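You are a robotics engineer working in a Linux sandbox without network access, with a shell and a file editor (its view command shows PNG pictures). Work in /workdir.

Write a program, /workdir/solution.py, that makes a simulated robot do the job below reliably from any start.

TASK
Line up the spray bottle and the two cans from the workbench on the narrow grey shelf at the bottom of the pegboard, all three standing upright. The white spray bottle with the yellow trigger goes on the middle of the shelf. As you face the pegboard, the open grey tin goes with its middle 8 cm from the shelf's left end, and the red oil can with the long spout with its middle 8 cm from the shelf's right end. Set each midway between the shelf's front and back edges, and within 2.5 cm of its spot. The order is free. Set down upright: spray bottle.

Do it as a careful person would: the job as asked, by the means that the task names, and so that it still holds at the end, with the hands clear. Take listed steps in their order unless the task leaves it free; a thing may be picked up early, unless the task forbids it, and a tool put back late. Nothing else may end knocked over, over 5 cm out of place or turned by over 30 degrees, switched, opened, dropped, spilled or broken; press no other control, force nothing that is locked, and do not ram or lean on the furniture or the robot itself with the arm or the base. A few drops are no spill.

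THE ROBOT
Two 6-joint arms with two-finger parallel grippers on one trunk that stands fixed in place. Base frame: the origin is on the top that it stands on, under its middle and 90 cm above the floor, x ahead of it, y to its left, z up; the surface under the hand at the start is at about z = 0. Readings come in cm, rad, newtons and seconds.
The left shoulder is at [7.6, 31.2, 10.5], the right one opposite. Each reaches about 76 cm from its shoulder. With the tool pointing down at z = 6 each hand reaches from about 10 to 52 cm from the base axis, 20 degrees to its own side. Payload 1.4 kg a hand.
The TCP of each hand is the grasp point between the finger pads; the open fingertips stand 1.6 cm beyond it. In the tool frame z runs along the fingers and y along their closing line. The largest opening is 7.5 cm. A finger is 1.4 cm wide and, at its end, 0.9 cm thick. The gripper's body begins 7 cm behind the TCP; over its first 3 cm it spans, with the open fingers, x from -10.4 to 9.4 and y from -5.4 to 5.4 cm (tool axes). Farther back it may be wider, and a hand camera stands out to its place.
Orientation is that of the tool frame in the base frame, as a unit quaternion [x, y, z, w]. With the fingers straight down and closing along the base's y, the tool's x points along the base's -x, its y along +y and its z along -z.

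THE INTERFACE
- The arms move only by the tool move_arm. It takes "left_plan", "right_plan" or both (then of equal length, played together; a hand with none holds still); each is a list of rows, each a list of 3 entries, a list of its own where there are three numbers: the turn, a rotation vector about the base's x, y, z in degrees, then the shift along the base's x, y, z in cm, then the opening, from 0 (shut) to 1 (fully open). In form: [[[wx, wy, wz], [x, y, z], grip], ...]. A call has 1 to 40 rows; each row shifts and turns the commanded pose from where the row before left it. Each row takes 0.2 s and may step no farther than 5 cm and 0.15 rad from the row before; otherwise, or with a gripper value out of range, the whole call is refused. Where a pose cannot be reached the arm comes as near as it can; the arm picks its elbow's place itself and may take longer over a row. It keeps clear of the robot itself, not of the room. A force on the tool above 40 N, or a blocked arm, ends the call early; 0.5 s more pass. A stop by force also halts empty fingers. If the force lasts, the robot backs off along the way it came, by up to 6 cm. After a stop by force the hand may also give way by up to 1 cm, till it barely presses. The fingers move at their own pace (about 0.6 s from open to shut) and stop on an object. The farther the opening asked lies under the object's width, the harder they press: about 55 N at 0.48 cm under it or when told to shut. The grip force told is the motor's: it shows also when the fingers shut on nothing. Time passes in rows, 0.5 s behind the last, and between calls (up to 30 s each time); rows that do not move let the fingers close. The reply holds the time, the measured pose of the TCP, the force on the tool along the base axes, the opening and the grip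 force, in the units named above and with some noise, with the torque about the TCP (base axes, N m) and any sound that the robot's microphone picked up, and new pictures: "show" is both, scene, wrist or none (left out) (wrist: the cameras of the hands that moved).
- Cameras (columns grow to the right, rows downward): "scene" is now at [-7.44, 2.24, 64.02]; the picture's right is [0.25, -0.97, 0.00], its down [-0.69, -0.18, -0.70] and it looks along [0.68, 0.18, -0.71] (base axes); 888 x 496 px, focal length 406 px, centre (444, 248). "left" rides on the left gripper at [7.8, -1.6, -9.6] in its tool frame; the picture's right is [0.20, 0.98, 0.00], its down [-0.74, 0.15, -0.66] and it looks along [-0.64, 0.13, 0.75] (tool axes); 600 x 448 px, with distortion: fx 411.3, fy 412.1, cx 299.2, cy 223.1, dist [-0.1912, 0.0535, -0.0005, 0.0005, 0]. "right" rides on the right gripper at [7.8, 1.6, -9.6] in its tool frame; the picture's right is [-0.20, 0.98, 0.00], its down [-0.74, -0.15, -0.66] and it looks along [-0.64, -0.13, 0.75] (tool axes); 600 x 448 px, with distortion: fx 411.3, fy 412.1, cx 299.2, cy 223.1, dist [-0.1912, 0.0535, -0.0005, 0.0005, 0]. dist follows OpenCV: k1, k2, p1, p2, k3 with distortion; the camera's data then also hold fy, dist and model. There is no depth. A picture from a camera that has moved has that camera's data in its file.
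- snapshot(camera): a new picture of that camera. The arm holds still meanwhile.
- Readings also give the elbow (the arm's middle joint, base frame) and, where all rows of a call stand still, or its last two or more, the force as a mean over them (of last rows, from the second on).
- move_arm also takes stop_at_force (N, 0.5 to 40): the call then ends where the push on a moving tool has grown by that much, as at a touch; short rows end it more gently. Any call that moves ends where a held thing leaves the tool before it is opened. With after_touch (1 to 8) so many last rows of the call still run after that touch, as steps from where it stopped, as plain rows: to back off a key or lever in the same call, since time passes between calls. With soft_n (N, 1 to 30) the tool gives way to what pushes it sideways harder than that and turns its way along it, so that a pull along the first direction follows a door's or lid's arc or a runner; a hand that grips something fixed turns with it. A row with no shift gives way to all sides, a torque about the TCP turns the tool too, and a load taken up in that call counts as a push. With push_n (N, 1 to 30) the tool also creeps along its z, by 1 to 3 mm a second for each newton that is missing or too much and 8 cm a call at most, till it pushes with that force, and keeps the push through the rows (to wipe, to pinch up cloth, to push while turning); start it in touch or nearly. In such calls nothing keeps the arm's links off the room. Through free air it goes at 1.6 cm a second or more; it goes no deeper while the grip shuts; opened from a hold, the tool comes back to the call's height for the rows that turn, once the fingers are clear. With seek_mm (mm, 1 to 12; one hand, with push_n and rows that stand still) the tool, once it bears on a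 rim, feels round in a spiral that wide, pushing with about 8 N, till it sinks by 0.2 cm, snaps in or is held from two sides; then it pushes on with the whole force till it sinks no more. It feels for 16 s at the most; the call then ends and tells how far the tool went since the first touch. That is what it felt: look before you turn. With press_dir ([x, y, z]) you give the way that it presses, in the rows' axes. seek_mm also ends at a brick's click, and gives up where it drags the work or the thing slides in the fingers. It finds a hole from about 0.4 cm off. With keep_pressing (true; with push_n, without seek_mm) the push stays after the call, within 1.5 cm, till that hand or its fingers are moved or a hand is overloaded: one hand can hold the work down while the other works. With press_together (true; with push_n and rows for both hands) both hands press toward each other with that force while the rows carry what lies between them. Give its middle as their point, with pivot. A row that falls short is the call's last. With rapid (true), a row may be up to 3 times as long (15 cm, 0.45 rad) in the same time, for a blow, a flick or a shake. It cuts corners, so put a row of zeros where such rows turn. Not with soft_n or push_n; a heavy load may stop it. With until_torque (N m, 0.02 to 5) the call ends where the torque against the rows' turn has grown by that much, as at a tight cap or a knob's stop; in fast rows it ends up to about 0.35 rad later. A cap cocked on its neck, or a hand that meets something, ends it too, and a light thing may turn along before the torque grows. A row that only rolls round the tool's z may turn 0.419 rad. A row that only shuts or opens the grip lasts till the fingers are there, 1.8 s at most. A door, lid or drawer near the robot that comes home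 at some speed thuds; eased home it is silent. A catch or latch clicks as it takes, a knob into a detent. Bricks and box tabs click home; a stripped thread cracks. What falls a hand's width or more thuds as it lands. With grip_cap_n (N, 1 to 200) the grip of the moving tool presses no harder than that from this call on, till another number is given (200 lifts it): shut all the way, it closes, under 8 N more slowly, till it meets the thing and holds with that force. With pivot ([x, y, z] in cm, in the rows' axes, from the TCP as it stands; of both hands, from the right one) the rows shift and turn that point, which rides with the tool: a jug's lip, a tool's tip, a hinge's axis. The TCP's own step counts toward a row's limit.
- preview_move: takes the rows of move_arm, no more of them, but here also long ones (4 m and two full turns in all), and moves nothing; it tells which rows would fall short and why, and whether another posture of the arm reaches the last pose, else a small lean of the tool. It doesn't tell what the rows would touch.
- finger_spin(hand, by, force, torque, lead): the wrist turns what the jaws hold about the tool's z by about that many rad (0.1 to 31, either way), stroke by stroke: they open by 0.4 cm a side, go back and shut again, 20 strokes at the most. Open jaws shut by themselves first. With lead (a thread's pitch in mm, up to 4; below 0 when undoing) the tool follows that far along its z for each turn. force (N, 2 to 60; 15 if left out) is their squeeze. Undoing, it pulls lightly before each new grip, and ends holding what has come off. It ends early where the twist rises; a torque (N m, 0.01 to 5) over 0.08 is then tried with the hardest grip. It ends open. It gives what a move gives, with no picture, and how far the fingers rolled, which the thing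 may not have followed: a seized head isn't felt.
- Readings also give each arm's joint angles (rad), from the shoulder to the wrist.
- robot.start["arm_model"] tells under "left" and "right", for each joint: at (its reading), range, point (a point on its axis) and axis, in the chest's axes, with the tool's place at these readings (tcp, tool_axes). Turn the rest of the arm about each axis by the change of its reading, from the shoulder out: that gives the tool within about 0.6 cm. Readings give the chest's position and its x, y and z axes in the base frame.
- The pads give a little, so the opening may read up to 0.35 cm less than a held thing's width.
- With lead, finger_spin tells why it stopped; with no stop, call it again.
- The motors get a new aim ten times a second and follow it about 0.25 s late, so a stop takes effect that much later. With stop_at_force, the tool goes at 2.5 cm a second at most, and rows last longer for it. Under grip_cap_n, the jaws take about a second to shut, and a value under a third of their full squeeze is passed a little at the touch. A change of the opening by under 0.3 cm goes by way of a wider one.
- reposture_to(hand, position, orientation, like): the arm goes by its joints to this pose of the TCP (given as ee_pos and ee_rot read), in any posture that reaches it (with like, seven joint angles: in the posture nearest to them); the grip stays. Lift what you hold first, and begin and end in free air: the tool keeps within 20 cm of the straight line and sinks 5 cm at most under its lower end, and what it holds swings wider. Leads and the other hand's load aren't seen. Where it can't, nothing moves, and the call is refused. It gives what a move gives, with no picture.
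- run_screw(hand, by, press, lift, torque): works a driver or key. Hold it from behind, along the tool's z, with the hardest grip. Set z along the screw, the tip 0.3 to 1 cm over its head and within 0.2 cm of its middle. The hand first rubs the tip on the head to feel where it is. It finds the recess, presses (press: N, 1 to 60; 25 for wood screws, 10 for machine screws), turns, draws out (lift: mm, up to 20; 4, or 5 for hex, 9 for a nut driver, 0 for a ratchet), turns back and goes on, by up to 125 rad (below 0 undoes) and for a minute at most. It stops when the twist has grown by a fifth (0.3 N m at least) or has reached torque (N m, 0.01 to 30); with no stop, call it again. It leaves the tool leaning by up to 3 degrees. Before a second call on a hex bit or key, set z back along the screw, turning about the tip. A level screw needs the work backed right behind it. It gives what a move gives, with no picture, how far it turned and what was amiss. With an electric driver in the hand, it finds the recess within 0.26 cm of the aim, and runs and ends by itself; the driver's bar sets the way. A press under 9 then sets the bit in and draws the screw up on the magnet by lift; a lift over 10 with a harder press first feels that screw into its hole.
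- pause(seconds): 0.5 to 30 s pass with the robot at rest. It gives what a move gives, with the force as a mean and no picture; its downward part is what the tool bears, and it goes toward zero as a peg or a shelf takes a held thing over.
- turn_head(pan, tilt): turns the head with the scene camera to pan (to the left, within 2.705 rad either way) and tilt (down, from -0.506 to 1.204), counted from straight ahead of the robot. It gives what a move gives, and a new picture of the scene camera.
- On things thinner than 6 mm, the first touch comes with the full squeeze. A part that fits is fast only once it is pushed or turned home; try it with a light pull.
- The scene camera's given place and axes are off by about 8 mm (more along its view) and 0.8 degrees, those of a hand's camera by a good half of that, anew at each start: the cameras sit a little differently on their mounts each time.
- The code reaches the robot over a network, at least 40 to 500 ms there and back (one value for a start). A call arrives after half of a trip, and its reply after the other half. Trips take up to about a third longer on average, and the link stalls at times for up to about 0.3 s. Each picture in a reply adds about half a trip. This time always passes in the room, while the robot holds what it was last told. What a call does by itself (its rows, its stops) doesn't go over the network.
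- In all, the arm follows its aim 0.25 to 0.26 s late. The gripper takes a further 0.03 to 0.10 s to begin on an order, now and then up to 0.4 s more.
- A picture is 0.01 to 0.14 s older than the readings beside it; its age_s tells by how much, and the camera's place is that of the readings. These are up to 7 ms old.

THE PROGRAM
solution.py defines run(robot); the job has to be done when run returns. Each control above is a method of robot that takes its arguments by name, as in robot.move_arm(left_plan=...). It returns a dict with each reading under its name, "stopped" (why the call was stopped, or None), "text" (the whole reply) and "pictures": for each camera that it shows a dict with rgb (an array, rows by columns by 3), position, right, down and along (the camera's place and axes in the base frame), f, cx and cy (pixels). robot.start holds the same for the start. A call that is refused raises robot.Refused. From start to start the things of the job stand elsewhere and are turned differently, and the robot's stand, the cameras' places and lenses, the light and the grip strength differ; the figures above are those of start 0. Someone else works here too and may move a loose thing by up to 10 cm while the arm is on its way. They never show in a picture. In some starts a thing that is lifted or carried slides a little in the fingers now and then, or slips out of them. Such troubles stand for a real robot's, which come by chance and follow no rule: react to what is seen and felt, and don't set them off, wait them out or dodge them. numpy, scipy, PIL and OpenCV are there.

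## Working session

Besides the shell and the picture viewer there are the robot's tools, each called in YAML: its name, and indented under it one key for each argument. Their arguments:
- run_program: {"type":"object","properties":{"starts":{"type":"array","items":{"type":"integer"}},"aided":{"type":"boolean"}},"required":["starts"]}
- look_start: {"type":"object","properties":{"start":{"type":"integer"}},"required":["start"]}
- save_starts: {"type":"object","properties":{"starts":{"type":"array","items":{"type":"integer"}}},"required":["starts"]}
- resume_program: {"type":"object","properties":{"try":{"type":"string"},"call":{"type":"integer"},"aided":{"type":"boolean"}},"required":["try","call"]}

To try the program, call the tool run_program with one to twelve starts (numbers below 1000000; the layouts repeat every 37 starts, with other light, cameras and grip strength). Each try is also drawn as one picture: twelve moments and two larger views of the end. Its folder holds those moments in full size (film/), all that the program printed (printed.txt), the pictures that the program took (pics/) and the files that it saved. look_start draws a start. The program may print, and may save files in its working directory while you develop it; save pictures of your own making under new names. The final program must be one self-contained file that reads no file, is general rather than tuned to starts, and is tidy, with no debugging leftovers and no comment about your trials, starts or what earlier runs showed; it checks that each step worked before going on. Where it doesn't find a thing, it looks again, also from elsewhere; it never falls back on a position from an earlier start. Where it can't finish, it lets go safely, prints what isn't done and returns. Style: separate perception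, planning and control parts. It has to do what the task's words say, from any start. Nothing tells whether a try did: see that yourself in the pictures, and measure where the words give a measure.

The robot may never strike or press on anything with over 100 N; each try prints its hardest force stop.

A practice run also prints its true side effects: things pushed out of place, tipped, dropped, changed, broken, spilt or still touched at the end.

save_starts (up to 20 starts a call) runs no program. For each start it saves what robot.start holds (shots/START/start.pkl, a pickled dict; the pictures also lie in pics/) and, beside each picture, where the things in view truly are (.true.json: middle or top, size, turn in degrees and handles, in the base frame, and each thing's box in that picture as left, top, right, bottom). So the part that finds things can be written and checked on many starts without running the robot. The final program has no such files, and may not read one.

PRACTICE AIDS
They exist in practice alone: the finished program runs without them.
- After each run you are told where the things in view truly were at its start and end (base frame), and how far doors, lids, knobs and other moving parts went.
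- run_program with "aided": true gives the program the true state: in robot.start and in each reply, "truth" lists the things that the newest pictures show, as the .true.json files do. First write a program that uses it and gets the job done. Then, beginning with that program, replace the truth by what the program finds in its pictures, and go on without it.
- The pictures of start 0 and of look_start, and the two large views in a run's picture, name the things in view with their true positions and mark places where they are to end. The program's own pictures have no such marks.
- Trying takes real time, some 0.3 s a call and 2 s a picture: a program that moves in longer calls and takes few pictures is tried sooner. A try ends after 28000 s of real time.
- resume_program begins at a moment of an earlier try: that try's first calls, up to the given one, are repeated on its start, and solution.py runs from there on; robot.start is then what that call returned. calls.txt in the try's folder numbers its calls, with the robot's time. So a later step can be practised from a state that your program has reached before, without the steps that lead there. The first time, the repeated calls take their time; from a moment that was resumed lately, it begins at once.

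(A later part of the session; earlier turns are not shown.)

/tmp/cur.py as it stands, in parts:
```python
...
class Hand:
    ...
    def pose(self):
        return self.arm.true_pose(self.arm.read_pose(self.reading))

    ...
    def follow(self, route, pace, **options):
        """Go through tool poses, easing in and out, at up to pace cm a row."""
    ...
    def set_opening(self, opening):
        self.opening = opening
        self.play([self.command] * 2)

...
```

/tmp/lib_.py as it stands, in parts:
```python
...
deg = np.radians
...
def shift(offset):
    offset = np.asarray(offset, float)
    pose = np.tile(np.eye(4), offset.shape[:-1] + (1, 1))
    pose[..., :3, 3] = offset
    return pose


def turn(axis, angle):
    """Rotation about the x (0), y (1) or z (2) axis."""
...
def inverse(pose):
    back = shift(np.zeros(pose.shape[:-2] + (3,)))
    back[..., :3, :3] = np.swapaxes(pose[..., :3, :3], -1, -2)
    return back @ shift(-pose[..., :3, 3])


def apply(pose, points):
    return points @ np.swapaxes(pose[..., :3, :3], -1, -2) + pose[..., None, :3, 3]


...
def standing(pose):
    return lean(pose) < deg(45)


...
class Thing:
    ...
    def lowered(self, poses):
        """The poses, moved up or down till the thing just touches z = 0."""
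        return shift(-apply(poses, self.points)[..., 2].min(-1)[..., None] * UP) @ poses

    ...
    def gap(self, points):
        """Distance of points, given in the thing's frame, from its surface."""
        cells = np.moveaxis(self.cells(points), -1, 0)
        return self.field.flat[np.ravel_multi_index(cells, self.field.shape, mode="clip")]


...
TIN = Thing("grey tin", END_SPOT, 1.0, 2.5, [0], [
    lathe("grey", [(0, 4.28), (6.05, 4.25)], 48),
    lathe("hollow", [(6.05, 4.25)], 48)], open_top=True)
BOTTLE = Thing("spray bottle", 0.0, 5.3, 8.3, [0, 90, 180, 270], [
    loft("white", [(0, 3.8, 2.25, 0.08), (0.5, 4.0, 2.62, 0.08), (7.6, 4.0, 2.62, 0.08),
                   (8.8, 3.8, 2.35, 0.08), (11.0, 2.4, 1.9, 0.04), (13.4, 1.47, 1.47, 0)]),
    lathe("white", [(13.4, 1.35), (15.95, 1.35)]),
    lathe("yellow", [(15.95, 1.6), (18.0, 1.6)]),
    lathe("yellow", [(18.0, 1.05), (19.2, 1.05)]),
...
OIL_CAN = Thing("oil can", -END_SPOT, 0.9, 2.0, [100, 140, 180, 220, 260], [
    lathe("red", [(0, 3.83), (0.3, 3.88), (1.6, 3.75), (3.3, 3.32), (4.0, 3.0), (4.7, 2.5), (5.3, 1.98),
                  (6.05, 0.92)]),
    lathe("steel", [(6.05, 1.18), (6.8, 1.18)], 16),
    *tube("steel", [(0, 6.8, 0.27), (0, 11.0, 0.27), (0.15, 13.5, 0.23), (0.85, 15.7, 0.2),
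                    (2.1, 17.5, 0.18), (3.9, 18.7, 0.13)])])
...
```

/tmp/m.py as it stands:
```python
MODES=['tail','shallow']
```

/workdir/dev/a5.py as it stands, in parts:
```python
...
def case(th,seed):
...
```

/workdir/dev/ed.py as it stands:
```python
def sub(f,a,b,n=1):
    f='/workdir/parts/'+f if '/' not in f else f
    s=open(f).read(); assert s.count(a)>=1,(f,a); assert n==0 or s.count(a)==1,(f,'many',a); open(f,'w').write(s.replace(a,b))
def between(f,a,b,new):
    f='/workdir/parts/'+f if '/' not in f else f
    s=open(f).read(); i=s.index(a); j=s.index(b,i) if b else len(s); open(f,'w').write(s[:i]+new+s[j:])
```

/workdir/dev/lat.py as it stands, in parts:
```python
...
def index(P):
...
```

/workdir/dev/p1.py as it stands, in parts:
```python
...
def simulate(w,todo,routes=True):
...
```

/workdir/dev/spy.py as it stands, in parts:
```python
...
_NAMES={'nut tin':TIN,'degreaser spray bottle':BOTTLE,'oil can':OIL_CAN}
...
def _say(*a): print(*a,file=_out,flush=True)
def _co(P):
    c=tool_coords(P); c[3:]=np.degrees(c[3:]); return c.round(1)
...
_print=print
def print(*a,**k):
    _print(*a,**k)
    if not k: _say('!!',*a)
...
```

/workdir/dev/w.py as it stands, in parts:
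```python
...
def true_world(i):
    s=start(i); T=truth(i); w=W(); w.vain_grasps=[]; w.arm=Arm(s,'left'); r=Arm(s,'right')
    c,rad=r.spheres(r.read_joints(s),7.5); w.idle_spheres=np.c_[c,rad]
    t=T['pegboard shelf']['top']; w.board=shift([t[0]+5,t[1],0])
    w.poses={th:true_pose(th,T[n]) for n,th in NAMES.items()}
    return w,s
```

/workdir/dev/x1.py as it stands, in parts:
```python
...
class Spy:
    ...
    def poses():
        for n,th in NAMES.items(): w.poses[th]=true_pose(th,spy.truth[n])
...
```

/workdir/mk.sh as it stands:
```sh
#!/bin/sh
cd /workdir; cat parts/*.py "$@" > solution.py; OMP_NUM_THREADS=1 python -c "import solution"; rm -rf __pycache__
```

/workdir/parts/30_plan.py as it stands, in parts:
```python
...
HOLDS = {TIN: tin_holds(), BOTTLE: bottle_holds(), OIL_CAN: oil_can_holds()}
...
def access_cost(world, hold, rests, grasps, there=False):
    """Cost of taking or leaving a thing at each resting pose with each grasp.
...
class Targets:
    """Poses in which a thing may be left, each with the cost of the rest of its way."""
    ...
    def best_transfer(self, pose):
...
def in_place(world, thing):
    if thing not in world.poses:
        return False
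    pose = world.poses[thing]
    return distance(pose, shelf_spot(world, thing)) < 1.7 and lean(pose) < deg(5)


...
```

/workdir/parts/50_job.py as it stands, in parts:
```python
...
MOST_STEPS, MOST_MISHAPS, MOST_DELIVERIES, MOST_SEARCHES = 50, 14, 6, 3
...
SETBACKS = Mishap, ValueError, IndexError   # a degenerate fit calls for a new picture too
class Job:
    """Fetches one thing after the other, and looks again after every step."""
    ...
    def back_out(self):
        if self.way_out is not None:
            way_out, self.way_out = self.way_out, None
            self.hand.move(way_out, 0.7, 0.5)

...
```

```bash
cd /workdir/dev && cat > /tmp/t.py <<'E'
import sys; sys.path.insert(0,'/workdir/dev')
from p1 import *
def wanted(w,th,P):
    old=w.poses[th]; w.poses[th]=P
    c=[(access_cost(w,h,P[None],h.grasps,there=True)[0]+h.costs).min() for h in HOLDS[th]]; w.poses[th]=old
    return int(np.argmin(c)) if np.isfinite(c).any() else -1
th=BOTTLE
for i in map(int,sys.argv[1:]):
    w,s=true_world(i); rng=np.random.default_rng(i); B=inverse(w.board); cnt={}; found={}
    for _ in range(1500):
        x,y,a=rng.uniform(-34,-9),rng.uniform(-36,2),rng.uniform(0,6.28); d=rng.choice([90,-90])
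        stop=w.board@shift([x,y,0])@turn(2,a)
        F=stop@turn(2,deg(d))@shift([2.6,0,0]); end=F@turn(1,deg(90))@inverse(F)@stop; pts=apply(end,th.outline); b=apply(B,pts)
        if b[:,0].max()>0 or b[:,1].max()>9 or any(o.gap(apply(inverse(w.poses[o]),pts)).min()<6 for o in (TIN,OIL_CAN)): continue
        if np.linalg.norm(pts[:,:2]-w.arm.foot[:2],axis=1).min()<7: continue
        k=wanted(w,th,th.lowered(end)); cnt[k]=cnt.get(k,0)+1
        if k in(3,4) and len(found.get(k,[]))<2:
            t=Targets(w,th,stop[None],np.zeros(1)); t.holds=HOLDS[th][:2]; p=t.best_transfer(w.poses[th])
            if p and p.cost<200: found.setdefault(k,[]).append((round(x,1),round(y,1),round(a,2),int(d),round(p.cost)))
    print(i,cnt,found,flush=True)
E
OMP_NUM_THREADS=1 python /tmp/t.py 12 2 3 > /tmp/o1 & OMP_NUM_THREADS=1 python /tmp/t.py 5 7 30; wait; cat /tmp/o1
```

```text
5 {2: 441, -1: 127, 3: 32, 4: 1} {3: [(-32.8, -32.1, 4.28, 90, 26), (-11.7, -30.1, 5.3, -90, 19)]}
7 {2: 328, -1: 7, 3: 9} {3: [(-9.8, -34.6, 5.93, -90, 29), (-17.3, -35.3, 0.44, -90, 56)]}
30 {2: 308, -1: 61, 3: 21, 4: 1} {3: [(-30.8, -24.0, 6.14, -90, 39), (-26.6, -26.9, 5.52, 90, 29)]}
12 {2: 171, -1: 10, 3: 7} {3: [(-13.4, -35.5, 6.22, -90, 16), (-17.0, -31.9, 0.52, -90, 42)]}
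2 {2: 438, 3: 22, -1: 83} {3: [(-12.4, -26.7, 5.75, -90, 40), (-26.2, -27.2, 6.26, -90, 34)]}
3 {2: 318, 3: 27, -1: 53, 4: 2} {3: [(-33.2, -35.9, 4.96, -90, 38), (-28.5, -23.3, 5.73, -90, 40)]}
```

```bash
cd /workdir/dev && cat > /tmp/t.py <<'E'
import sys; sys.path.insert(0,'/workdir/dev')
from a5 import *
th={'oil':OIL_CAN,'bot':BOTTLE}[sys.argv[1]]; cnt={}
for seed in range(300):
    w,d=case(th,seed); c=[(access_cost(w,h,w.poses[th][None],h.grasps,there=True)[0]+h.costs).min() for h in HOLDS[th]]
    k=int(np.argmin(c)) if np.isfinite(c).any() else -1
    key=(k,'only' if k>=0 and np.isfinite(c).sum()==1 else ''); cnt[key]=cnt.get(key,0)+1
print(sys.argv[1],sorted(cnt.items()))
E
OMP_NUM_THREADS=1 python /tmp/t.py oil > /tmp/o1 & OMP_NUM_THREADS=1 python /tmp/t.py bot; wait; cat /tmp/o1
```

```text
bot [((-1, ''), 64), ((0, ''), 27), ((0, 'only'), 2), ((1, ''), 4), ((1, 'only'), 1), ((2, ''), 148), ((3, ''), 19), ((3, 'only'), 11), ((4, ''), 6), ((4, 'only'), 18)]
oil [((-1, ''), 32), ((1, ''), 174), ((1, 'only'), 29), ((2, ''), 27), ((2, 'only'), 38)]
```

```bash
cd /workdir/dev && cat > /tmp/t.py <<'E'
import sys; sys.path.insert(0,'/workdir/dev')
from a5 import *
th=BOTTLE
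for seed in range(300):
    w,d=case(th,seed); c=[(access_cost(w,h,w.poses[th][None],h.grasps,there=True)[0]+h.costs).min() for h in HOLDS[th]]
    k=int(np.argmin(c)) if np.isfinite(c).any() else -1
    if k==4:
        out=simulate(w,[th],False); print(seed,d,np.round(c),in_place(w,th),' | '.join(l[5:18] for l in out),flush=True)
E
OMP_NUM_THREADS=1 timeout 550 python /tmp/t.py
```

```text
3 i30 mid [-15.  -8.] foot [-46.  -3.] head   58 roll 1 [ inf  inf  inf  inf 102.] True STG h4 231 4s |   h0 11 0s [ 
4 i26 mid [-11. -11.] foot [-46. -11.] head   63 roll 1 [ inf  inf  inf  inf 104.] True LIE h4 221 5s | STG h2 101 1s |   h0 21 0s [ 
12 i22 mid [-5.  8.] foot [-46.   3.] head   87 roll 1 [ inf  inf  inf  inf 120.] True LIE h4 250 6s | STG h2 110 2s |   h0 18 0s [ 
13 i33 mid [ -6. -21.] foot [-46.   8.] head   77 roll 1 [ inf  inf  inf  inf 296.] True LIE h4 410 5s | STG h2 96 2s  |   h0 17 0s [ 
14 i5 mid [ -4. -18.] foot [-53.  10.] head -102 roll 3 [ inf  inf  inf  inf 100.] True LIE h4 212 4s | STG h2 96 2s  |   h0 19 0s [ 
34 i2 mid [ -4. -13.] foot [-51.   3.] head  -86 roll 3 [ inf  inf  inf  inf 110.] True LIE h4 229 4s | STG h2 97 2s  |   h0 15 0s [ 
39 i36 mid [-8.  4.] foot [-46.  -1.] head   82 roll 1 [ inf  inf  inf  inf 101.] True LIE h4 232 5s | STG h2 111 2s |   h0 18 0s [ 
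41 i24 mid [-9.  6.] foot [-51.   2.] head   53 roll 1 [ inf  inf  inf  inf 111.] True LIE h4 229 5s | STG h2 105 2s |   h0 16 0s [ 
43 i18 mid [-8.  2.] foot [-53.   3.] head   95 roll 1 [inf inf inf inf 97.] True LIE h4 213 5s | STG h2 96 2s  |   h0 16 0s [ 
53 i27 mid [ -6. -10.] foot [-46.  -2.] head -111 roll 3 [ inf  inf  inf 154.  99.] True LIE h4 214 5s | STG h2 95 1s  |   h0 18 0s [ 
71 i35 mid [-15.  -3.] foot [-51.   3.] head   73 roll 1 [ inf  inf 298. 344.  99.] True LIE h4 218 5s | STG h2 105 2s |   h0 17 0s [ 
81 i2 mid [-15.   1.] foot [-51.   3.] head   35 roll 1 [ inf  inf  inf  inf 132.] True LIE h4 253 5s | STG h2 98 2s  |   h0 22 0s [ 
84 i24 mid [-16.  -2.] foot [-51.   2.] head  102 roll 1 [ inf  inf 268. 103.  95.] True STG h3 140 2s |   h0 18 0s [ 
86 i35 mid [-18.   3.] foot [-51.   2.] head   47 roll 1 [ inf  inf 281. 113. 107.] True LIE h4 228 6s | STG h2 97 2s  |   h0 22 0s [ 
97 i5 mid [ -5. -20.] foot [-51.   8.] head  -84 roll 3 [ inf  inf  inf  inf 103.] True LIE h4 210 5s | STG h2 94 2s  |   h0 17 0s [ 
113 i10 mid [-13.  -2.] foot [-49.   2.] head   61 roll 1 [ inf  inf  inf  inf 101.] True LIE h4 226 4s | STG h2 110 2s |   h0 18 0s [ 
118 i14 mid [-9.  3.] foot [-46. -11.] head  -87 roll 3 [inf inf inf inf 98.] True LIE h4 217 4s | STG h2 95 1s  |   h0 18 0s [ 
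120 i12 mid [-12.   5.] foot [-52.  -7.] head   70 roll 1 [ inf  inf  inf  inf 104.] True LIE h4 215 4s | STG h2 95 1s  |   h0 21 0s [ 
128 i26 mid [-11. -10.] foot [-46. -12.] head  -57 roll 3 [ inf  inf  inf  inf 104.] True LIE h4 214 4s | STG h2 94 1s  |   h0 18 0s [ 
154 i11 mid [-17. -16.] foot [-51.  -8.] head  -45 roll 3 [ inf  inf 282. 110. 110.] True STG h3 174 4s |   h0 16 0s [ 
163 i16 mid [-4.  6.] foot [-52.   3.] head   91 roll 1 [ inf  inf  inf  inf 312.] True LIE h4 434 4s | STG h2 106 1s |   h0 16 0s [ 
204 i27 mid [-11. -20.] foot [-46.  -2.] head   98 roll 1 [inf inf inf inf 99.] True LIE h4 214 4s | STG h2 96 1s  |   h0 22 0s [ 
240 i32 mid [-10. -16.] foot [-51.   3.] head -101 roll 3 [ inf  inf 344. 169. 100.] True LIE h4 208 4s | STG h2 96 1s  |   h0 15 0s [ 
291 i1 mid [ -9. -12.] foot [-47.  -3.] head   80 roll 1 [inf inf inf inf 98.] True LIE h4 225 4s | STG h2 105 1s |   h0 22 0s [ 
```

```bash
cd /workdir/dev && cat > /tmp/t.py <<'E'
import sys; sys.path.insert(0,'/workdir/dev')
from p1 import *
def costs(w,th,P):
    old=w.poses[th]; w.poses[th]=P
    c=[(access_cost(w,h,P[None],h.grasps,there=True)[0]+h.costs).min() for h in HOLDS[th]]; w.poses[th]=old
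    return np.array(c)
th=BOTTLE
for i in map(int,sys.argv[1:]):
    w,s=true_world(i); rng=np.random.default_rng(i); B=inverse(w.board); cnt={}; found={}
    for _ in range(300):
        x,y,a=rng.uniform(-16,-7),rng.uniform(-36,6),rng.normal(0,.25); d=rng.choice([90,-90])
        stop=w.board@shift([x,y,0])@turn(2,a+np.pi)
        F=stop@turn(2,deg(d))@shift([2.6,0,0]); end=F@turn(1,deg(90))@inverse(F)@stop; pts=apply(end,th.outline); b=apply(B,pts)
        if b[:,0].max()>0 or b[:,1].max()>9 or any(o.gap(apply(inverse(w.poses[o]),pts)).min()<6 for o in (TIN,OIL_CAN)): continue
        c=costs(w,th,th.lowered(end)); k=int(np.argmin(c)) if np.isfinite(c).any() else -1; cnt[k]=cnt.get(k,0)+1
        if k==4 and np.sort(c)[1]>200 and len(found.get(k,[]))<1:
            t=Targets(w,th,stop[None],np.zeros(1)); t.holds=HOLDS[th][:2]; p=t.best_transfer(w.poses[th])
            if p and p.cost<250: found.setdefault(k,[]).append((round(x,1),round(y,1),round(a+np.pi,2),int(d),round(p.cost)))
    print(i,cnt,found,flush=True)
E
OMP_NUM_THREADS=1 python /tmp/t.py $(seq 0 2 36) > /tmp/o1 & OMP_NUM_THREADS=1 python /tmp/t.py $(seq 1 2 35); wait; cat /tmp/o1
```

```text
1 {2: 3, -1: 19} {}
3 {} {}
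5 {-1: 29} {}
7 {2: 23, 3: 4} {}
9 {-1: 34, 2: 5} {}
11 {2: 2} {}
13 {4: 66, -1: 6, 2: 83, 3: 12} {}
15 {2: 71, 4: 6, 3: 4} {}
17 {2: 1, 4: 10, -1: 1} {}
19 {-1: 24} {}
21 {2: 22} {}
23 {2: 37, 3: 4, 4: 4, -1: 4} {}
25 {-1: 24, 2: 4} {}
27 {2: 3} {}
29 {4: 17, -1: 5, 2: 22, 3: 3} {}
31 {2: 6, 4: 18, -1: 1} {}
33 {2: 1, 3: 3, 4: 8, -1: 1} {}
35 {} {}
0 {2: 6, -1: 3} {}
2 {2: 14, -1: 22, 3: 1} {}
4 {-1: 31, 2: 2} {}
6 {4: 15, 2: 4} {}
8 {2: 34, -1: 41, 4: 15, 3: 1} {}
10 {-1: 28, 2: 15, 4: 8, 3: 1} {}
12 {2: 23, 3: 3} {}
14 {2: 46, 4: 35, -1: 10, 3: 12} {}
16 {} {}
18 {-1: 20} {}
20 {} {}
22 {4: 8, 3: 8, 2: 2} {}
24 {-1: 30, 2: 9, 3: 3} {}
26 {2: 76, 4: 9, -1: 7, 3: 1} {}
28 {2: 43, 4: 50, -1: 32, 3: 10} {}
30 {-1: 1} {}
32 {4: 9, 3: 5, -1: 1} {}
34 {2: 85, 4: 35, 3: 5, -1: 1} {}
36 {-1: 31} {}
```

```bash
cd /workdir && cat > dev/tip2.py <<'E'


# ---- dev: lay a thing on its side first, then take it with one given hold (MODES)
_choose2=choose_transfer; _T={}
_KINDS={'shallow':(BOTTLE,3),'tail':(BOTTLE,4),'body':(OIL_CAN,2),'tips':(OIL_CAN,1)}
def _cost(w,th,P,k):
    old=w.poses[th]; w.poses[th]=P; h=HOLDS[th][k]
    c=access_cost(w,h,P[None],h.grasps,there=True)[0].min(); w.poses[th]=old
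    return c
_bt=Targets.best_transfer
def _best(self,pose):
    holds=self.holds
    if _T.get('force') and not standing(pose): self.holds=[HOLDS[self.thing][_KINDS[_T['mode']][1]]]
    try: return _bt(self,pose)
    finally: self.holds=holds
Targets.best_transfer=_best
def choose_transfer(w,things):
    if _T.get('forgot'):
        th=_T['th']
        if th in w.poses and standing(w.poses[th]) and _S['truth'][[n for n,x in _NAMES.items() if x is th][0]]['tilt']<20: raise SystemExit
        _T['force']=not _T.get('taken'); p=_choose2(w,[t for t in things if t is th])
        if p is None and _T['force']: _T['force']=False; _print('forced hold not usable'); p=_choose2(w,[t for t in things if t is th])
        if p: _print('hold',[h.grasps is p.hold.grasps for h in HOLDS[th]].index(True),'to stand' if standing(p.target) else 'to lie')
        return p
    rng=np.random.default_rng(int(abs(w.poses.get(TIN,np.eye(4))[0,3])*1000)); mode=_T['mode']=MODES[rng.integers(len(MODES))]; th,k=_KINDS[mode]; _T['th']=th
    B=inverse(w.board); p=None; others=[o for o in w.poses if o is not th]
    for n in range(1200):
        if th is BOTTLE:
            stop=w.board@shift([rng.uniform(-32,-12),rng.uniform(-36,2),0])@turn(2,rng.uniform(0,6.28)); d=_T['dir']=rng.choice([90,-90])
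            F=stop@turn(2,deg(d))@shift([2.6,0,0]); end=th.lowered(F@turn(1,deg(90))@inverse(F)@stop); holds=HOLDS[th][:1]
        else:
            end=stop=w.board@shift([rng.uniform(-32,-8),rng.uniform(-30,-5),0])@turn(2,rng.uniform(0,6.28))@th.lying[rng.integers(5)]; holds=HOLDS[th][1:2]
        pts=apply(end,th.outline); b=apply(B,pts)
        if b[:,0].max()>0 or b[:,1].max()>9 or any(o.gap(apply(inverse(w.poses[o]),pts)).min()<6 for o in others): continue
        if np.linalg.norm(pts[:,:2]-w.arm.foot[:2],axis=1).min()<8 or _cost(w,th,end,k)>35: continue
        t=Targets(w,th,stop[None],np.zeros(1)); t.holds=holds; p=t.best_transfer(w.poses[th])
        if p and p.cost<200: break
        p=None
    _say('== setup',mode,p and _co(p.target@p.grasp)); _print('setup',mode,bool(p))
    if p is None: raise SystemExit
    return p
_rel=Job.release
def _release(self):
    if _T.get('forgot'): _T['taken']=True; return _rel(self)
    _T['forgot']=True; th=self.transfer.thing; w=self.world
    if th is BOTTLE:
        P=w.poses[th]; F=P@turn(2,deg(_T['dir']))@shift([2.3,0,0]); T=self.hand.pose
        try: self.hand.follow([shift([0,0,.8])@F@turn(1,deg(a))@inverse(F)@T for a in np.linspace(2,26,8)],0.8)
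        except Mishap: pass
        self.hand.set_opening(7.5); self.grip=None; self.way_out=self.hand.pose@shift([0,0,-5])
    else: _rel(self)
    self.back_out()
    w.poses.pop(th,None)
Job.release=_release
MOST_MISHAPS=5; MOST_SEARCHES=1; SETBACKS=Mishap
_run2=run
def run(robot):
    try: _run2(robot)
    except SystemExit: pass
E
echo "MODES=['tail']" > /tmp/m.py; ./mk.sh dev/spy.py /tmp/m.py dev/tip2.py
```

```text
(no output)
```

run_program:
  starts: [13,14,28]
  aided: true

```text
start 13: the program ran to its end; ended at 36 s after 13 calls; force stops 0; side effects: none; picture: runs/048_start13/film.png
truly, at the start (base frame, cm): degreaser spray bottle middle [40.9, 28.8, 11.2], turned 0.0 degrees; pegboard shelf top [47.7, 42.0, 25.8], turned -90.0 degrees; nut tin middle [22.5, 47.7, 3.0], turned 84.0 degrees; oil can middle [23.5, 18.1, 9.4], turned -170.0 degrees; bench scale middle [42.3, -25.0, 0.9], turned -90.0 degrees; bench scale tare button middle [33.7, -30.5, 1.9], slid to -0.0 (shut 0.0, open 0.2); socket switch middle [53.4, -30.5, 18.7], turned to -7.0 degrees (shut -7.0, open 7.0); second socket switch middle [53.4, -33.5, 18.7], turned to 7.0 degrees (shut -7.0, open 7.0); clogged sanding disc middle [25.0, -9.5, 0.1], turned -60.0 degrees; degreaser spray bottle trigger middle [37.8, 28.8, 18.0], turned to -0.0 degrees (shut 0.0, open 20.0); ink pad lid middle [31.6, -43.9, 0.2], turned to 180.0 degrees (shut 0.0, open 180.0); ink pad middle [31.6, -51.0, 0.7], turned 0.0 degrees; rubber stamp middle [21.8, -48.0, 3.9], turned -90.0 degrees; blue backing pad middle [42.3, -22.0, 55.0], turned 30.0 degrees; measuring jug middle [42.8, -64.0, 7.3], turned -120.0 degrees
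truly, at the end (base frame, cm): degreaser spray bottle middle [40.9, 28.8, 11.2], turned 0.0 degrees; pegboard shelf top [47.7, 42.0, 25.8], turned -90.0 degrees; nut tin middle [22.5, 47.7, 3.0], turned 84.0 degrees; oil can middle [23.5, 18.1, 9.4], turned -170.0 degrees; bench scale middle [42.3, -25.0, 0.9], turned -90.0 degrees; bench scale tare button middle [33.7, -30.5, 1.9], slid to -0.0 (shut 0.0, open 0.2); socket switch middle [53.4, -30.5, 18.7], turned to -7.0 degrees (shut -7.0, open 7.0); second socket switch middle [53.4, -33.5, 18.7], turned to 7.0 degrees (shut -7.0, open 7.0); clogged sanding disc middle [25.0, -9.5, 0.1], turned -60.0 degrees; spanner middle [50.8, 25.6, 57.2], turned 168.0 degrees; ink pad lid middle [31.6, -43.9, 0.2], turned to 180.0 degrees (shut 0.0, open 180.0); degreaser spray bottle trigger middle [37.8, 28.8, 18.0], turned to -0.0 degrees (shut 0.0, open 20.0); blue backing pad middle [42.3, -22.0, 55.0], turned 30.0 degrees
truly, parts that move: bench scale tare button slides from 0 (shut) to 2 (open) mm: -0 at the start, -0 to -0 on the way, -0 at the end; socket switch turns from -7 (shut) to 7 (open) degrees: -7 at the start, -7 to -7 on the way, -7 at the end; second socket switch turns from -7 (shut) to 7 (open) degrees: 7 at the start, 7 to 7 on the way, 7 at the end; degreaser spray bottle trigger turns from 0 (shut) to 20 (open) degrees: -0 at the start, -0 to -0 on the way, -0 at the end; ink pad lid turns from 0 (shut) to 180 (open) degrees: 180 at the start, 180 to 180 on the way, 180 at the end
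setup tail False

start 14: the program ran to its end; ended at 17 s after 7 calls; force stops 0; side effects: none; picture: runs/048_start14/film.png
truly, at the start (base frame, cm): degreaser spray bottle middle [34.6, 37.7, 11.2], turned 0.0 degrees; pegboard shelf top [47.7, 42.0, 25.8], turned -90.0 degrees; nut tin middle [27.2, 48.9, 3.0], turned 171.0 degrees; oil can middle [27.9, 18.0, 9.4], turned -86.0 degrees; bench scale middle [42.3, -25.0, 0.9], turned -90.0 degrees; degreaser spray bottle trigger middle [31.5, 37.7, 18.0], turned to -0.0 degrees (shut 0.0, open 20.0); bench scale tare button middle [33.7, -30.5, 1.9], slid to -0.0 (shut 0.0, open 0.2); clogged sanding disc middle [25.0, -9.5, 0.1], turned -60.0 degrees; ink pad lid middle [31.6, -43.9, 0.2], turned to 180.0 degrees (shut 0.0, open 180.0)
truly, at the end (base frame, cm): degreaser spray bottle middle [34.6, 37.7, 11.2], turned 0.0 degrees; pegboard shelf top [47.7, 42.0, 25.8], turned -90.0 degrees; nut tin middle [27.2, 48.9, 3.0], turned 171.0 degrees; oil can middle [27.9, 18.0, 9.4], turned -86.0 degrees; bench scale middle [42.3, -25.0, 0.9], turned -90.0 degrees; bench scale tare button middle [33.7, -30.5, 1.9], slid to -0.0 (shut 0.0, open 0.2); second socket switch middle [53.4, -33.5, 18.7], turned to 7.0 degrees (shut -7.0, open 7.0); degreaser spray bottle trigger middle [31.5, 37.7, 18.0], turned to -0.0 degrees (shut 0.0, open 20.0); clogged sanding disc middle [25.0, -9.5, 0.1], turned -60.0 degrees; ink pad lid middle [31.6, -43.9, 0.2], turned to 180.0 degrees (shut 0.0, open 180.0); ink pad middle [31.6, -51.0, 0.7], turned 0.0 degrees; blue backing pad middle [42.3, -22.0, 55.0], turned 30.0 degrees; spanner middle [50.8, 25.6, 57.2], turned 168.0 degrees
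truly, parts that move: degreaser spray bottle trigger turns from 0 (shut) to 20 (open) degrees: -0 at the start, -0 to -0 on the way, -0 at the end; bench scale tare button slides from 0 (shut) to 2 (open) mm: -0 at the start, -0 to -0 on the way, -0 at the end; ink pad lid turns from 0 (shut) to 180 (open) degrees: 180 at the start, 180 to 180 on the way, 180 at the end; second socket switch turns from -7 (shut) to 7 (open) degrees: 7 at the start, 7 to 7 on the way, 7 at the end
setup tail False

start 28: the program ran to its end; ended at 11 s after 5 calls; force stops 0; side effects: none; picture: runs/048_start28/film.png
truly, at the start (base frame, cm): degreaser spray bottle middle [19.7, 15.0, 11.2], turned 0.0 degrees; pegboard shelf top [47.7, 22.0, 25.8], turned -90.0 degrees; nut tin middle [26.1, 27.7, 3.0], turned 172.0 degrees; oil can middle [24.8, -7.1, 9.4], turned 15.0 degrees; clogged sanding disc middle [25.0, -29.5, 0.1], turned -60.0 degrees; bench scale middle [42.3, -45.0, 0.9], turned -90.0 degrees; bench scale tare button middle [33.7, -50.5, 1.9], slid to -0.0 (shut 0.0, open 0.2); degreaser spray bottle trigger middle [16.6, 15.0, 18.0], turned to -0.0 degrees (shut 0.0, open 20.0); ink pad lid middle [31.6, -63.9, 0.2], turned to 180.0 degrees (shut 0.0, open 180.0)
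truly, at the end (base frame, cm): degreaser spray bottle middle [19.7, 15.0, 11.2], turned 0.0 degrees; pegboard shelf top [47.7, 22.0, 25.8], turned -90.0 degrees; nut tin middle [26.1, 27.7, 3.0], turned 172.0 degrees; oil can middle [24.8, -7.1, 9.4], turned 15.0 degrees; clogged sanding disc middle [25.0, -29.5, 0.1], turned -60.0 degrees; bench scale middle [42.3, -45.0, 0.9], turned -90.0 degrees; bench scale tare button middle [33.7, -50.5, 1.9], slid to -0.0 (shut 0.0, open 0.2); degreaser spray bottle trigger middle [16.6, 15.0, 18.0], turned to -0.0 degrees (shut 0.0, open 20.0); masking tape middle [50.2, 53.8, 61.8], turned 79.0 degrees
truly, parts that move: bench scale tare button slides from 0 (shut) to 2 (open) mm: -0 at the start, -0 to -0 on the way, -0 at the end; degreaser spray bottle trigger turns from 0 (shut) to 20 (open) degrees: -0 at the start, -0 to -0 on the way, -0 at the end; ink pad lid turns from 0 (shut) to 180 (open) degrees: 180 at the start, 180 to 180 on the way, 180 at the end
setup tail False
```

```bash
cd /workdir/dev && cat > /tmp/t.py <<'E'
import sys; sys.path.insert(0,'/workdir/dev')
from p1 import *
from collections import Counter
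def _cost(w,th,P,k):
    old=w.poses[th]; w.poses[th]=P; h=HOLDS[th][k]
    c=access_cost(w,h,P[None],h.grasps,there=True)[0].min(); w.poses[th]=old
    return c
th,k={'shallow':(BOTTLE,3),'tail':(BOTTLE,4),'body':(OIL_CAN,2),'tips':(OIL_CAN,1)}[sys.argv[1]]
for i in map(int,sys.argv[2:]):
    w,s=true_world(i); rng=np.random.default_rng(i); B=inverse(w.board); C=Counter(); others=[o for o in w.poses if o is not th]; ok=[]
    for n in range(800):
        x,y,a=rng.uniform(-32,-10),rng.uniform(-36,2),rng.uniform(0,6.28)
        if th is BOTTLE:
            stop=w.board@shift([x,y,0])@turn(2,a); d=rng.choice([90,-90])
            F=stop@turn(2,deg(d))@shift([2.6,0,0]); end=th.lowered(F@turn(1,deg(90))@inverse(F)@stop); holds=HOLDS[th][:2]
        else:
            d=rng.integers(5); end=stop=w.board@shift([x,y,0])@turn(2,a)@th.lying[d]; holds=HOLDS[th][1:2]
        pts=apply(end,th.outline); b=apply(B,pts)
        if b[:,0].max()>0 or b[:,1].max()>9 or any(o.gap(apply(inverse(w.poses[o]),pts)).min()<6 for o in others): C['room']+=1; continue
        if np.linalg.norm(pts[:,:2]-w.arm.foot[:2],axis=1).min()<8: C['foot']+=1; continue
        c=_cost(w,th,end,k)
        if c>45: C['cost' if np.isfinite(c) else 'inf']+=1; continue
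        t=Targets(w,th,stop[None],np.zeros(1)); t.holds=holds; p=t.best_transfer(w.poses[th])
        if p and p.cost<200: ok.append((round(x,1),round(y,1),round(a,2),int(d),round(c),round(p.cost)))
        else: C['lay']+=1
        if len(ok)>1: break
    print(i,dict(C),ok,flush=True)
E
OMP_NUM_THREADS=1 python /tmp/t.py tail 13 14 28 8 34 6 31 26 > /tmp/o1 & OMP_NUM_THREADS=1 python /tmp/t.py body 12 2 3 1 13 14; wait; cat /tmp/o1
```

```text
12 {'lay': 4} [(-22.8, -18.8, 2.94, 3, 17, 139), (-26.3, -28.9, 4.21, 4, 7, 75)]
2 {'room': 16, 'inf': 4, 'lay': 3} [(-23.4, -28.9, 2.17, 3, 17, 149), (-31.7, -24.7, 0.06, 3, 9, 98)]
3 {'lay': 20, 'room': 27, 'cost': 3, 'inf': 4} [(-19.6, -20.8, 3.85, 4, 29, 113), (-17.0, -15.2, 3.53, 4, 18, 94)]
1 {'room': 60, 'lay': 10, 'foot': 1, 'cost': 1} [(-15.3, -35.0, 2.81, 1, 16, 159), (-31.6, -32.9, 1.36, 1, 12, 162)]
13 {'room': 17, 'cost': 2, 'lay': 1} [(-14.1, -32.9, 2.75, 1, 17, 133), (-25.3, -34.6, 2.27, 2, 17, 138)]
14 {'room': 21, 'inf': 1, 'cost': 1, 'lay': 13} [(-15.1, -35.8, 1.55, 4, 9, 149), (-28.5, -33.2, 0.59, 4, 7, 89)]
13 {'room': 680, 'inf': 83, 'lay': 29, 'cost': 2, 'foot': 6} []
14 {'room': 731, 'foot': 25, 'inf': 38, 'lay': 5, 'cost': 1} []
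28 {'room': 696, 'inf': 83, 'lay': 13, 'cost': 5, 'foot': 3} []
8 {'room': 220, 'inf': 15, 'foot': 3, 'cost': 1, 'lay': 7} [(-15.9, -10.7, 4.85, -90, 35, 47), (-18.2, -8.1, 4.9, -90, 12, 39)]
34 {'foot': 15, 'room': 686, 'inf': 74, 'lay': 24, 'cost': 1} []
6 {'room': 101, 'inf': 14, 'lay': 6, 'foot': 10, 'cost': 3} [(-19.0, -10.2, 5.1, -90, 9, 53), (-22.3, -1.2, 5.46, -90, 9, 56)]
31 {'room': 19, 'foot': 1, 'lay': 3} [(-16.8, -9.8, 5.36, -90, 13, 28), (-30.7, -12.2, 5.92, -90, 17, 27)]
26 {'room': 702, 'inf': 55, 'lay': 16, 'foot': 27} []
```

```bash
cd /workdir/dev && cat > /tmp/t.py <<'E'
import sys; sys.path.insert(0,'/workdir/dev')
from w import *
S={8:('tail',-18.2,-8.1,4.9,-90),6:('tail',-19.0,-10.2,5.1,-90),31:('tail',-16.8,-9.8,5.36,-90),12:('body',-26.3,-28.9,4.21,4),14:('body',-28.5,-33.2,0.59,4),3:('body',-17.0,-15.2,3.53,4),5:('shallow',-11.7,-30.1,5.3,-90),30:('shallow',-26.6,-26.9,5.52,90),2:('shallow',-12.4,-26.7,5.75,-90)}
open('/tmp/m.py','w').write('SETUPS=%r\n'%[(true_world(i)[0].poses[BOTTLE][:2,3].round(1).tolist(),s) for i,s in S.items()])
E
python /tmp/t.py; cat > /tmp/e.py <<'E'
import sys; sys.path.insert(0,'/workdir/dev')
from ed import *
between('/workdir/dev/tip2.py',"    rng=np.random","    _say('== setup'","""    mode,x,y,a,d=min(SETUPS,key=lambda s:np.linalg.norm(w.poses[BOTTLE][:2,3]-s[0]))[1]; _T['mode']=mode; th=_T['th']=_KINDS[mode][0]; _T['dir']=d
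    stop=w.board@shift([x,y,0])@turn(2,a)@(np.eye(4) if th is BOTTLE else th.lying[d])
    t=Targets(w,th,stop[None],np.zeros(1)); t.holds=HOLDS[th][:2] if th is BOTTLE else HOLDS[th][1:2]; p=t.best_transfer(w.poses[th])
""")
E
python /tmp/e.py; cd ..; ./mk.sh dev/spy.py /tmp/m.py dev/tip2.py
```

```text
(no output)
```

run_program:
  starts: [8,31,12,3,5,30]
  aided: true

```text
start 8: the program ran to its end; ended at 137 s after 60 calls; force stops 0; side effects: none; picture: runs/049_start8/film.png
truly, at the start (base frame, cm): degreaser spray bottle middle [36.2, 15.5, 11.2], turned 0.0 degrees; pegboard shelf top [47.7, 22.0, 25.8], turned -90.0 degrees; nut tin middle [35.5, 28.6, 3.0], turned 3.0 degrees; oil can middle [25.6, -6.8, 9.4], turned 171.0 degrees; clogged sanding disc middle [25.0, -29.5, 0.1], turned -60.0 degrees; bench scale middle [42.3, -45.0, 0.9], turned -90.0 degrees; bench scale tare button middle [33.7, -50.5, 1.9], slid to -0.0 (shut 0.0, open 0.2); degreaser spray bottle trigger middle [33.1, 15.5, 18.0], turned to -0.0 degrees (shut 0.0, open 20.0); ink pad lid middle [31.6, -63.9, 0.2], turned to 180.0 degrees (shut 0.0, open 180.0); blue backing pad middle [42.3, -42.0, 55.0], turned 30.0 degrees
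truly, at the end (base frame, cm): degreaser spray bottle middle [29.5, 14.8, 11.2], turned -62.0 degrees; pegboard shelf top [47.7, 22.0, 25.8], turned -90.0 degrees; nut tin middle [35.5, 28.6, 3.0], turned 3.0 degrees; oil can middle [25.6, -6.8, 9.4], turned 171.0 degrees; clogged sanding disc middle [25.0, -29.5, 0.1], turned -60.0 degrees; bench scale middle [42.3, -45.0, 0.9], turned -90.0 degrees; bench scale tare button middle [33.7, -50.5, 1.9], slid to -0.0 (shut 0.0, open 0.2); degreaser spray bottle trigger middle [28.1, 17.5, 18.0], turned to -0.0 degrees (shut 0.0, open 20.0); ink pad lid middle [31.6, -63.9, 0.2], turned to 180.0 degrees (shut 0.0, open 180.0); masking tape middle [50.2, 53.8, 61.8], turned 79.0 degrees
truly, parts that move: bench scale tare button slides from 0 (shut) to 2 (open) mm: -0 at the start, -0 to -0 on the way, -0 at the end; degreaser spray bottle trigger turns from 0 (shut) to 20 (open) degrees: -0 at the start, -0 to -0 on the way, -0 at the end; ink pad lid turns from 0 (shut) to 180 (open) degrees: 180 at the start, 180 to 180 on the way, 180 at the end
setup tail True

start 31: the program ran to its end; ended at 99 s after 47 calls; force stops 0; side effects: none; picture: runs/049_start31/film.png
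truly, at the start (base frame, cm): degreaser spray bottle middle [36.1, 20.7, 11.2], turned 0.0 degrees; nut tin middle [34.9, 46.1, 3.0], turned -84.0 degrees; oil can middle [47.2, 4.4, 9.4], turned -75.0 degrees; degreaser spray bottle trigger middle [33.0, 20.7, 18.0], turned to -0.0 degrees (shut 0.0, open 20.0); bench scale tare button middle [38.7, -35.5, 1.9], slid to -0.0 (shut 0.0, open 0.2); bench scale middle [47.3, -30.0, 0.9], turned -90.0 degrees; socket switch middle [58.4, -35.5, 18.7], turned to -7.0 degrees (shut -7.0, open 7.0); clogged sanding disc middle [30.0, -14.5, 0.1], turned -60.0 degrees; ink pad lid middle [36.6, -48.9, 0.2], turned to 180.0 degrees (shut 0.0, open 180.0); ink pad middle [36.6, -56.0, 0.7], turned 0.0 degrees; blue backing pad middle [47.3, -27.0, 55.0], turned 30.0 degrees
truly, at the end (base frame, cm): degreaser spray bottle middle [34.8, 26.1, 11.2], turned -59.0 degrees; pegboard shelf top [52.7, 37.0, 25.8], turned -90.0 degrees; nut tin middle [34.9, 46.1, 3.0], turned -84.0 degrees; oil can middle [47.2, 4.4, 9.4], turned -75.0 degrees; bench scale tare button middle [38.7, -35.5, 1.9], slid to -0.0 (shut 0.0, open 0.2); bench scale middle [47.3, -30.0, 0.9], turned -90.0 degrees; socket switch middle [58.4, -35.5, 18.7], turned to -7.0 degrees (shut -7.0, open 7.0); clogged sanding disc middle [30.0, -14.5, 0.1], turned -60.0 degrees; ink pad lid middle [36.6, -48.9, 0.2], turned to 180.0 degrees (shut 0.0, open 180.0); degreaser spray bottle trigger middle [33.2, 28.8, 18.0], turned to -0.0 degrees (shut 0.0, open 20.0); ink pad middle [36.6, -56.0, 0.7], turned 0.0 degrees; blue backing pad middle [47.3, -27.0, 55.0], turned 30.0 degrees; masking tape middle [55.2, 68.8, 61.8], turned 79.0 degrees
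truly, parts that move: degreaser spray bottle trigger turns from 0 (shut) to 20 (open) degrees: -0 at the start, -0 to -0 on the way, -0 at the end; bench scale tare button slides from 0 (shut) to 2 (open) mm: -0 at the start, -0 to -0 on the way, -0 at the end; socket switch turns from -7 (shut) to 7 (open) degrees: -7 at the start, -7 to -7 on the way, -7 at the end; ink pad lid turns from 0 (shut) to 180 (open) degrees: 180 at the start, 180 to 180 on the way, 180 at the end
setup tail True

start 12: the program ran to its end; ended at 326 s after 125 calls; force stops 1, the hardest at 40 N; side effects: oil can tipped; picture: runs/049_start12/film.png
truly, at the start (base frame, cm): degreaser spray bottle middle [44.8, 29.9, 11.2], turned 0.0 degrees; pegboard shelf top [52.7, 37.0, 25.8], turned -90.0 degrees; nut tin middle [44.1, 41.2, 3.0], turned 86.0 degrees; oil can middle [38.1, 14.9, 9.4], turned -107.0 degrees; bench scale tare button middle [38.7, -35.5, 1.9], slid to -0.0 (shut 0.0, open 0.2); bench scale middle [47.3, -30.0, 0.9], turned -90.0 degrees; clogged sanding disc middle [30.0, -14.5, 0.1], turned -60.0 degrees; ink pad lid middle [36.6, -48.9, 0.2], turned to 180.0 degrees (shut 0.0, open 180.0); ink pad middle [36.6, -56.0, 0.7], turned 0.0 degrees; degreaser spray bottle trigger middle [41.7, 29.9, 18.0], turned to -0.0 degrees (shut 0.0, open 20.0); measuring jug middle [47.8, -69.0, 7.3], turned -120.0 degrees
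truly, at the end (base frame, cm): degreaser spray bottle middle [44.8, 29.9, 11.2], turned 0.0 degrees; pegboard shelf top [52.7, 37.0, 25.8], turned -90.0 degrees; nut tin middle [44.1, 41.2, 3.0], turned 86.0 degrees; oil can middle [29.8, 8.0, 1.7], turned 156.0 degrees; bench scale tare button middle [38.7, -35.5, 1.9], slid to -0.0 (shut 0.0, open 0.2); bench scale middle [47.3, -30.0, 0.9], turned -90.0 degrees; degreaser spray bottle trigger middle [41.7, 29.9, 18.0], turned to -0.0 degrees (shut 0.0, open 20.0); socket switch middle [58.4, -35.5, 18.7], turned to -7.0 degrees (shut -7.0, open 7.0); clogged sanding disc middle [30.0, -14.5, 0.1], turned -60.0 degrees; ink pad lid middle [36.6, -48.9, 0.2], turned to 180.0 degrees (shut 0.0, open 180.0); ink pad middle [36.6, -56.0, 0.7], turned 0.0 degrees; spanner middle [55.8, 20.6, 57.2], turned 168.0 degrees; measuring jug middle [47.8, -69.0, 7.3], turned -120.0 degrees; blue backing pad middle [47.3, -27.0, 55.0], turned 30.0 degrees
truly, parts that move: bench scale tare button slides from 0 (shut) to 2 (open) mm: -0 at the start, -0 to -0 on the way, -0 at the end; ink pad lid turns from 0 (shut) to 180 (open) degrees: 180 at the start, 180 to 180 on the way, 180 at the end; degreaser spray bottle trigger turns from 0 (shut) to 20 (open) degrees: -0 at the start, -0 to -0 on the way, -0 at the end; socket switch turns from -7 (shut) to 7 (open) degrees: -7 at the start, -7 to -7 on the way, -7 at the end; second socket switch turns from -7 (shut) to 7 (open) degrees: 7 at the start, 7 to 7 on the way, 7 at the end
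setup body True
hold 2 to lie
Looking again: a move ended early (stopped in row 6 (left hand): the held thing left the tool; the commanded pose is now the measured one).
Looking again: the oil can is not in the fingers.
hold 2 to lie
Looking again: the oil can has slid in the fingers.
Looking again: a move ended early (stopped in row 5 (left hand): the force on the tool passed its limit at 40 N (the readings are from after the stop); the commanded pose is now the measured one).
Looking again: the oil can is not in the fingers.
Stopped: the oil can is not where it was thought to be.
Not done: the grey tin does not stand on its spot.
Not done: the spray bottle does not stand on its spot.
Not done: the oil can does not stand on its spot.

start 3: the program ran to its end; ended at 448 s after 155 calls; force stops 1, the hardest at 41 N; side effects: oil can tipped; picture: runs/049_start3/film.png
truly, at the start (base frame, cm): degreaser spray bottle middle [22.6, 15.9, 11.2], turned 0.0 degrees; pegboard shelf top [47.7, 22.0, 25.8], turned -90.0 degrees; nut tin middle [48.3, 23.4, 3.0], turned 178.0 degrees; oil can middle [36.3, -8.9, 9.4], turned -92.0 degrees; clogged sanding disc middle [25.0, -29.5, 0.1], turned -60.0 degrees; bench scale middle [42.3, -45.0, 0.9], turned -90.0 degrees; bench scale tare button middle [33.7, -50.5, 1.9], slid to -0.0 (shut 0.0, open 0.2); degreaser spray bottle trigger middle [19.5, 15.9, 18.0], turned to -0.0 degrees (shut 0.0, open 20.0)
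truly, at the end (base frame, cm): degreaser spray bottle middle [22.6, 15.9, 11.2], turned -1.0 degrees; nut tin middle [48.3, 23.4, 3.0], turned 178.0 degrees; oil can middle [53.4, -3.1, 1.7], turned -161.0 degrees; clogged sanding disc middle [25.0, -29.5, 0.1], turned -60.0 degrees; degreaser spray bottle trigger middle [19.5, 15.9, 18.0], turned to -0.0 degrees (shut 0.0, open 20.0); bench scale middle [42.3, -45.0, 0.9], turned -90.0 degrees; bench scale tare button middle [33.7, -50.5, 1.9], slid to -0.0 (shut 0.0, open 0.2); spanner middle [50.8, 5.6, 57.2], turned 168.0 degrees
truly, parts that move: bench scale tare button slides from 0 (shut) to 2 (open) mm: -0 at the start, -0 to -0 on the way, -0 at the end; degreaser spray bottle trigger turns from 0 (shut) to 20 (open) degrees: -0 at the start, -0 to -0 on the way, -0 at the end; socket switch turns from -7 (shut) to 7 (open) degrees: -7 at the start, -7 to -7 on the way, -7 at the end; second socket switch turns from -7 (shut) to 7 (open) degrees: 7 at the start, 7 to 7 on the way, 7 at the end; ink pad lid turns from 0 (shut) to 180 (open) degrees: 180 at the start, 180 to 180 on the way, 180 at the end
setup body True
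hold 2 to lie
Looking again: the oil can is not in the fingers.
Looking again: the oil can is not where it was thought to be.
hold 2 to lie
Looking again: the oil can is not in the fingers.
Looking again: the oil can is not where it was thought to be.
hold 2 to lie
Looking again: a move ended early (stopped in row 2 (left hand): the force on the tool passed its limit at 41 N (the readings are from after the stop); the commanded pose is now the measured one).
Stopped: the oil can is not where it was thought to be.
Not done: the grey tin does not stand on its spot.
Not done: the spray bottle does not stand on its spot.
Not done: the oil can does not stand on its spot.

start 5: the program ran to its end; ended at 139 s after 57 calls; force stops 0; side effects: none; picture: runs/049_start5/film.png
truly, at the start (base frame, cm): degreaser spray bottle middle [50.5, 12.5, 11.2], turned 0.0 degrees; pegboard shelf top [52.7, 22.0, 25.8], turned -90.0 degrees; nut tin middle [36.0, 28.8, 3.0], turned 85.0 degrees; oil can middle [51.6, 1.0, 9.4], turned 17.0 degrees; clogged sanding disc middle [30.0, -29.5, 0.1], turned -60.0 degrees; bench scale middle [47.3, -45.0, 0.9], turned -90.0 degrees; degreaser spray bottle trigger middle [47.4, 12.5, 18.0], turned to -0.0 degrees (shut 0.0, open 20.0); ink pad lid middle [36.6, -63.9, 0.2], turned to 180.0 degrees (shut 0.0, open 180.0); blue backing pad middle [47.3, -42.0, 55.0], turned 30.0 degrees; ink pad middle [36.6, -71.0, 0.7], turned 0.0 degrees
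truly, at the end (base frame, cm): degreaser spray bottle middle [36.1, -10.1, 11.2], turned -55.0 degrees; pegboard shelf top [52.7, 22.0, 25.8], turned -90.0 degrees; nut tin middle [36.0, 28.8, 3.0], turned 85.0 degrees; oil can middle [51.6, 1.0, 9.4], turned 17.0 degrees; clogged sanding disc middle [30.0, -29.5, 0.1], turned -60.0 degrees; bench scale middle [47.3, -45.0, 0.9], turned -90.0 degrees; degreaser spray bottle trigger middle [34.3, -7.6, 18.0], turned to -0.0 degrees (shut 0.0, open 20.0); masking tape middle [55.2, 53.8, 61.8], turned 79.0 degrees
truly, parts that move: degreaser spray bottle trigger turns from 0 (shut) to 20 (open) degrees: -0 at the start, -0 to -0 on the way, -0 at the end; ink pad lid turns from 0 (shut) to 180 (open) degrees: 180 at the start, 180 to 180 on the way, 180 at the end
setup shallow True

start 30: the program ran to its end; ended at 210 s after 82 calls; force stops 0; side effects: spray tipped; picture: runs/049_start30/film.png
truly, at the start (base frame, cm): degreaser spray bottle middle [28.5, 18.5, 11.2], turned 0.0 degrees; pegboard shelf top [47.7, 32.0, 25.8], turned -90.0 degrees; nut tin middle [34.4, 36.6, 3.0], turned -98.0 degrees; oil can middle [42.6, -1.3, 9.4], turned 165.0 degrees; bench scale middle [42.3, -35.0, 0.9], turned -90.0 degrees; clogged sanding disc middle [25.0, -19.5, 0.1], turned -60.0 degrees; bench scale tare button middle [33.7, -40.5, 1.9], slid to -0.0 (shut 0.0, open 0.2); degreaser spray bottle trigger middle [25.4, 18.5, 18.0], turned to -0.0 degrees (shut 0.0, open 20.0); blue backing pad middle [42.3, -32.0, 55.0], turned 30.0 degrees
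truly, at the end (base frame, cm): degreaser spray bottle middle [33.6, 21.6, 2.2], turned -48.0 degrees; pegboard shelf top [47.7, 32.0, 25.8], turned -90.0 degrees; nut tin middle [34.4, 36.6, 3.0], turned -98.0 degrees; oil can middle [42.6, -1.3, 9.4], turned 165.0 degrees; bench scale middle [42.3, -35.0, 0.9], turned -90.0 degrees; clogged sanding disc middle [25.0, -19.5, 0.1], turned -60.0 degrees; bench scale tare button middle [33.7, -40.5, 1.9], slid to -0.0 (shut 0.0, open 0.2); degreaser spray bottle trigger middle [36.5, 28.4, 1.6], turned to -0.0 degrees (shut 0.0, open 20.0); masking tape middle [50.2, 63.8, 61.8], turned 79.0 degrees; blue backing pad middle [42.3, -32.0, 55.0], turned 30.0 degrees
truly, parts that move: bench scale tare button slides from 0 (shut) to 2 (open) mm: -0 at the start, -0 to -0 on the way, -0 at the end; degreaser spray bottle trigger turns from 0 (shut) to 20 (open) degrees: -0 at the start, -0 to -0 on the way, -0 at the end; ink pad lid turns from 0 (shut) to 180 (open) degrees: 180 at the start, 180 to 180 on the way, 180 at the end
setup shallow True
hold 3 to lie
Looking again: no free way was found.
Looking again: no free way was found.
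Looking again: no free way was found.
Looking again: no free way was found.
Looking again: no free way was found.
Not done: the grey tin does not stand on its spot.
Not done: the spray bottle does not stand on its spot.
Not done: the oil can does not stand on its spot.
```

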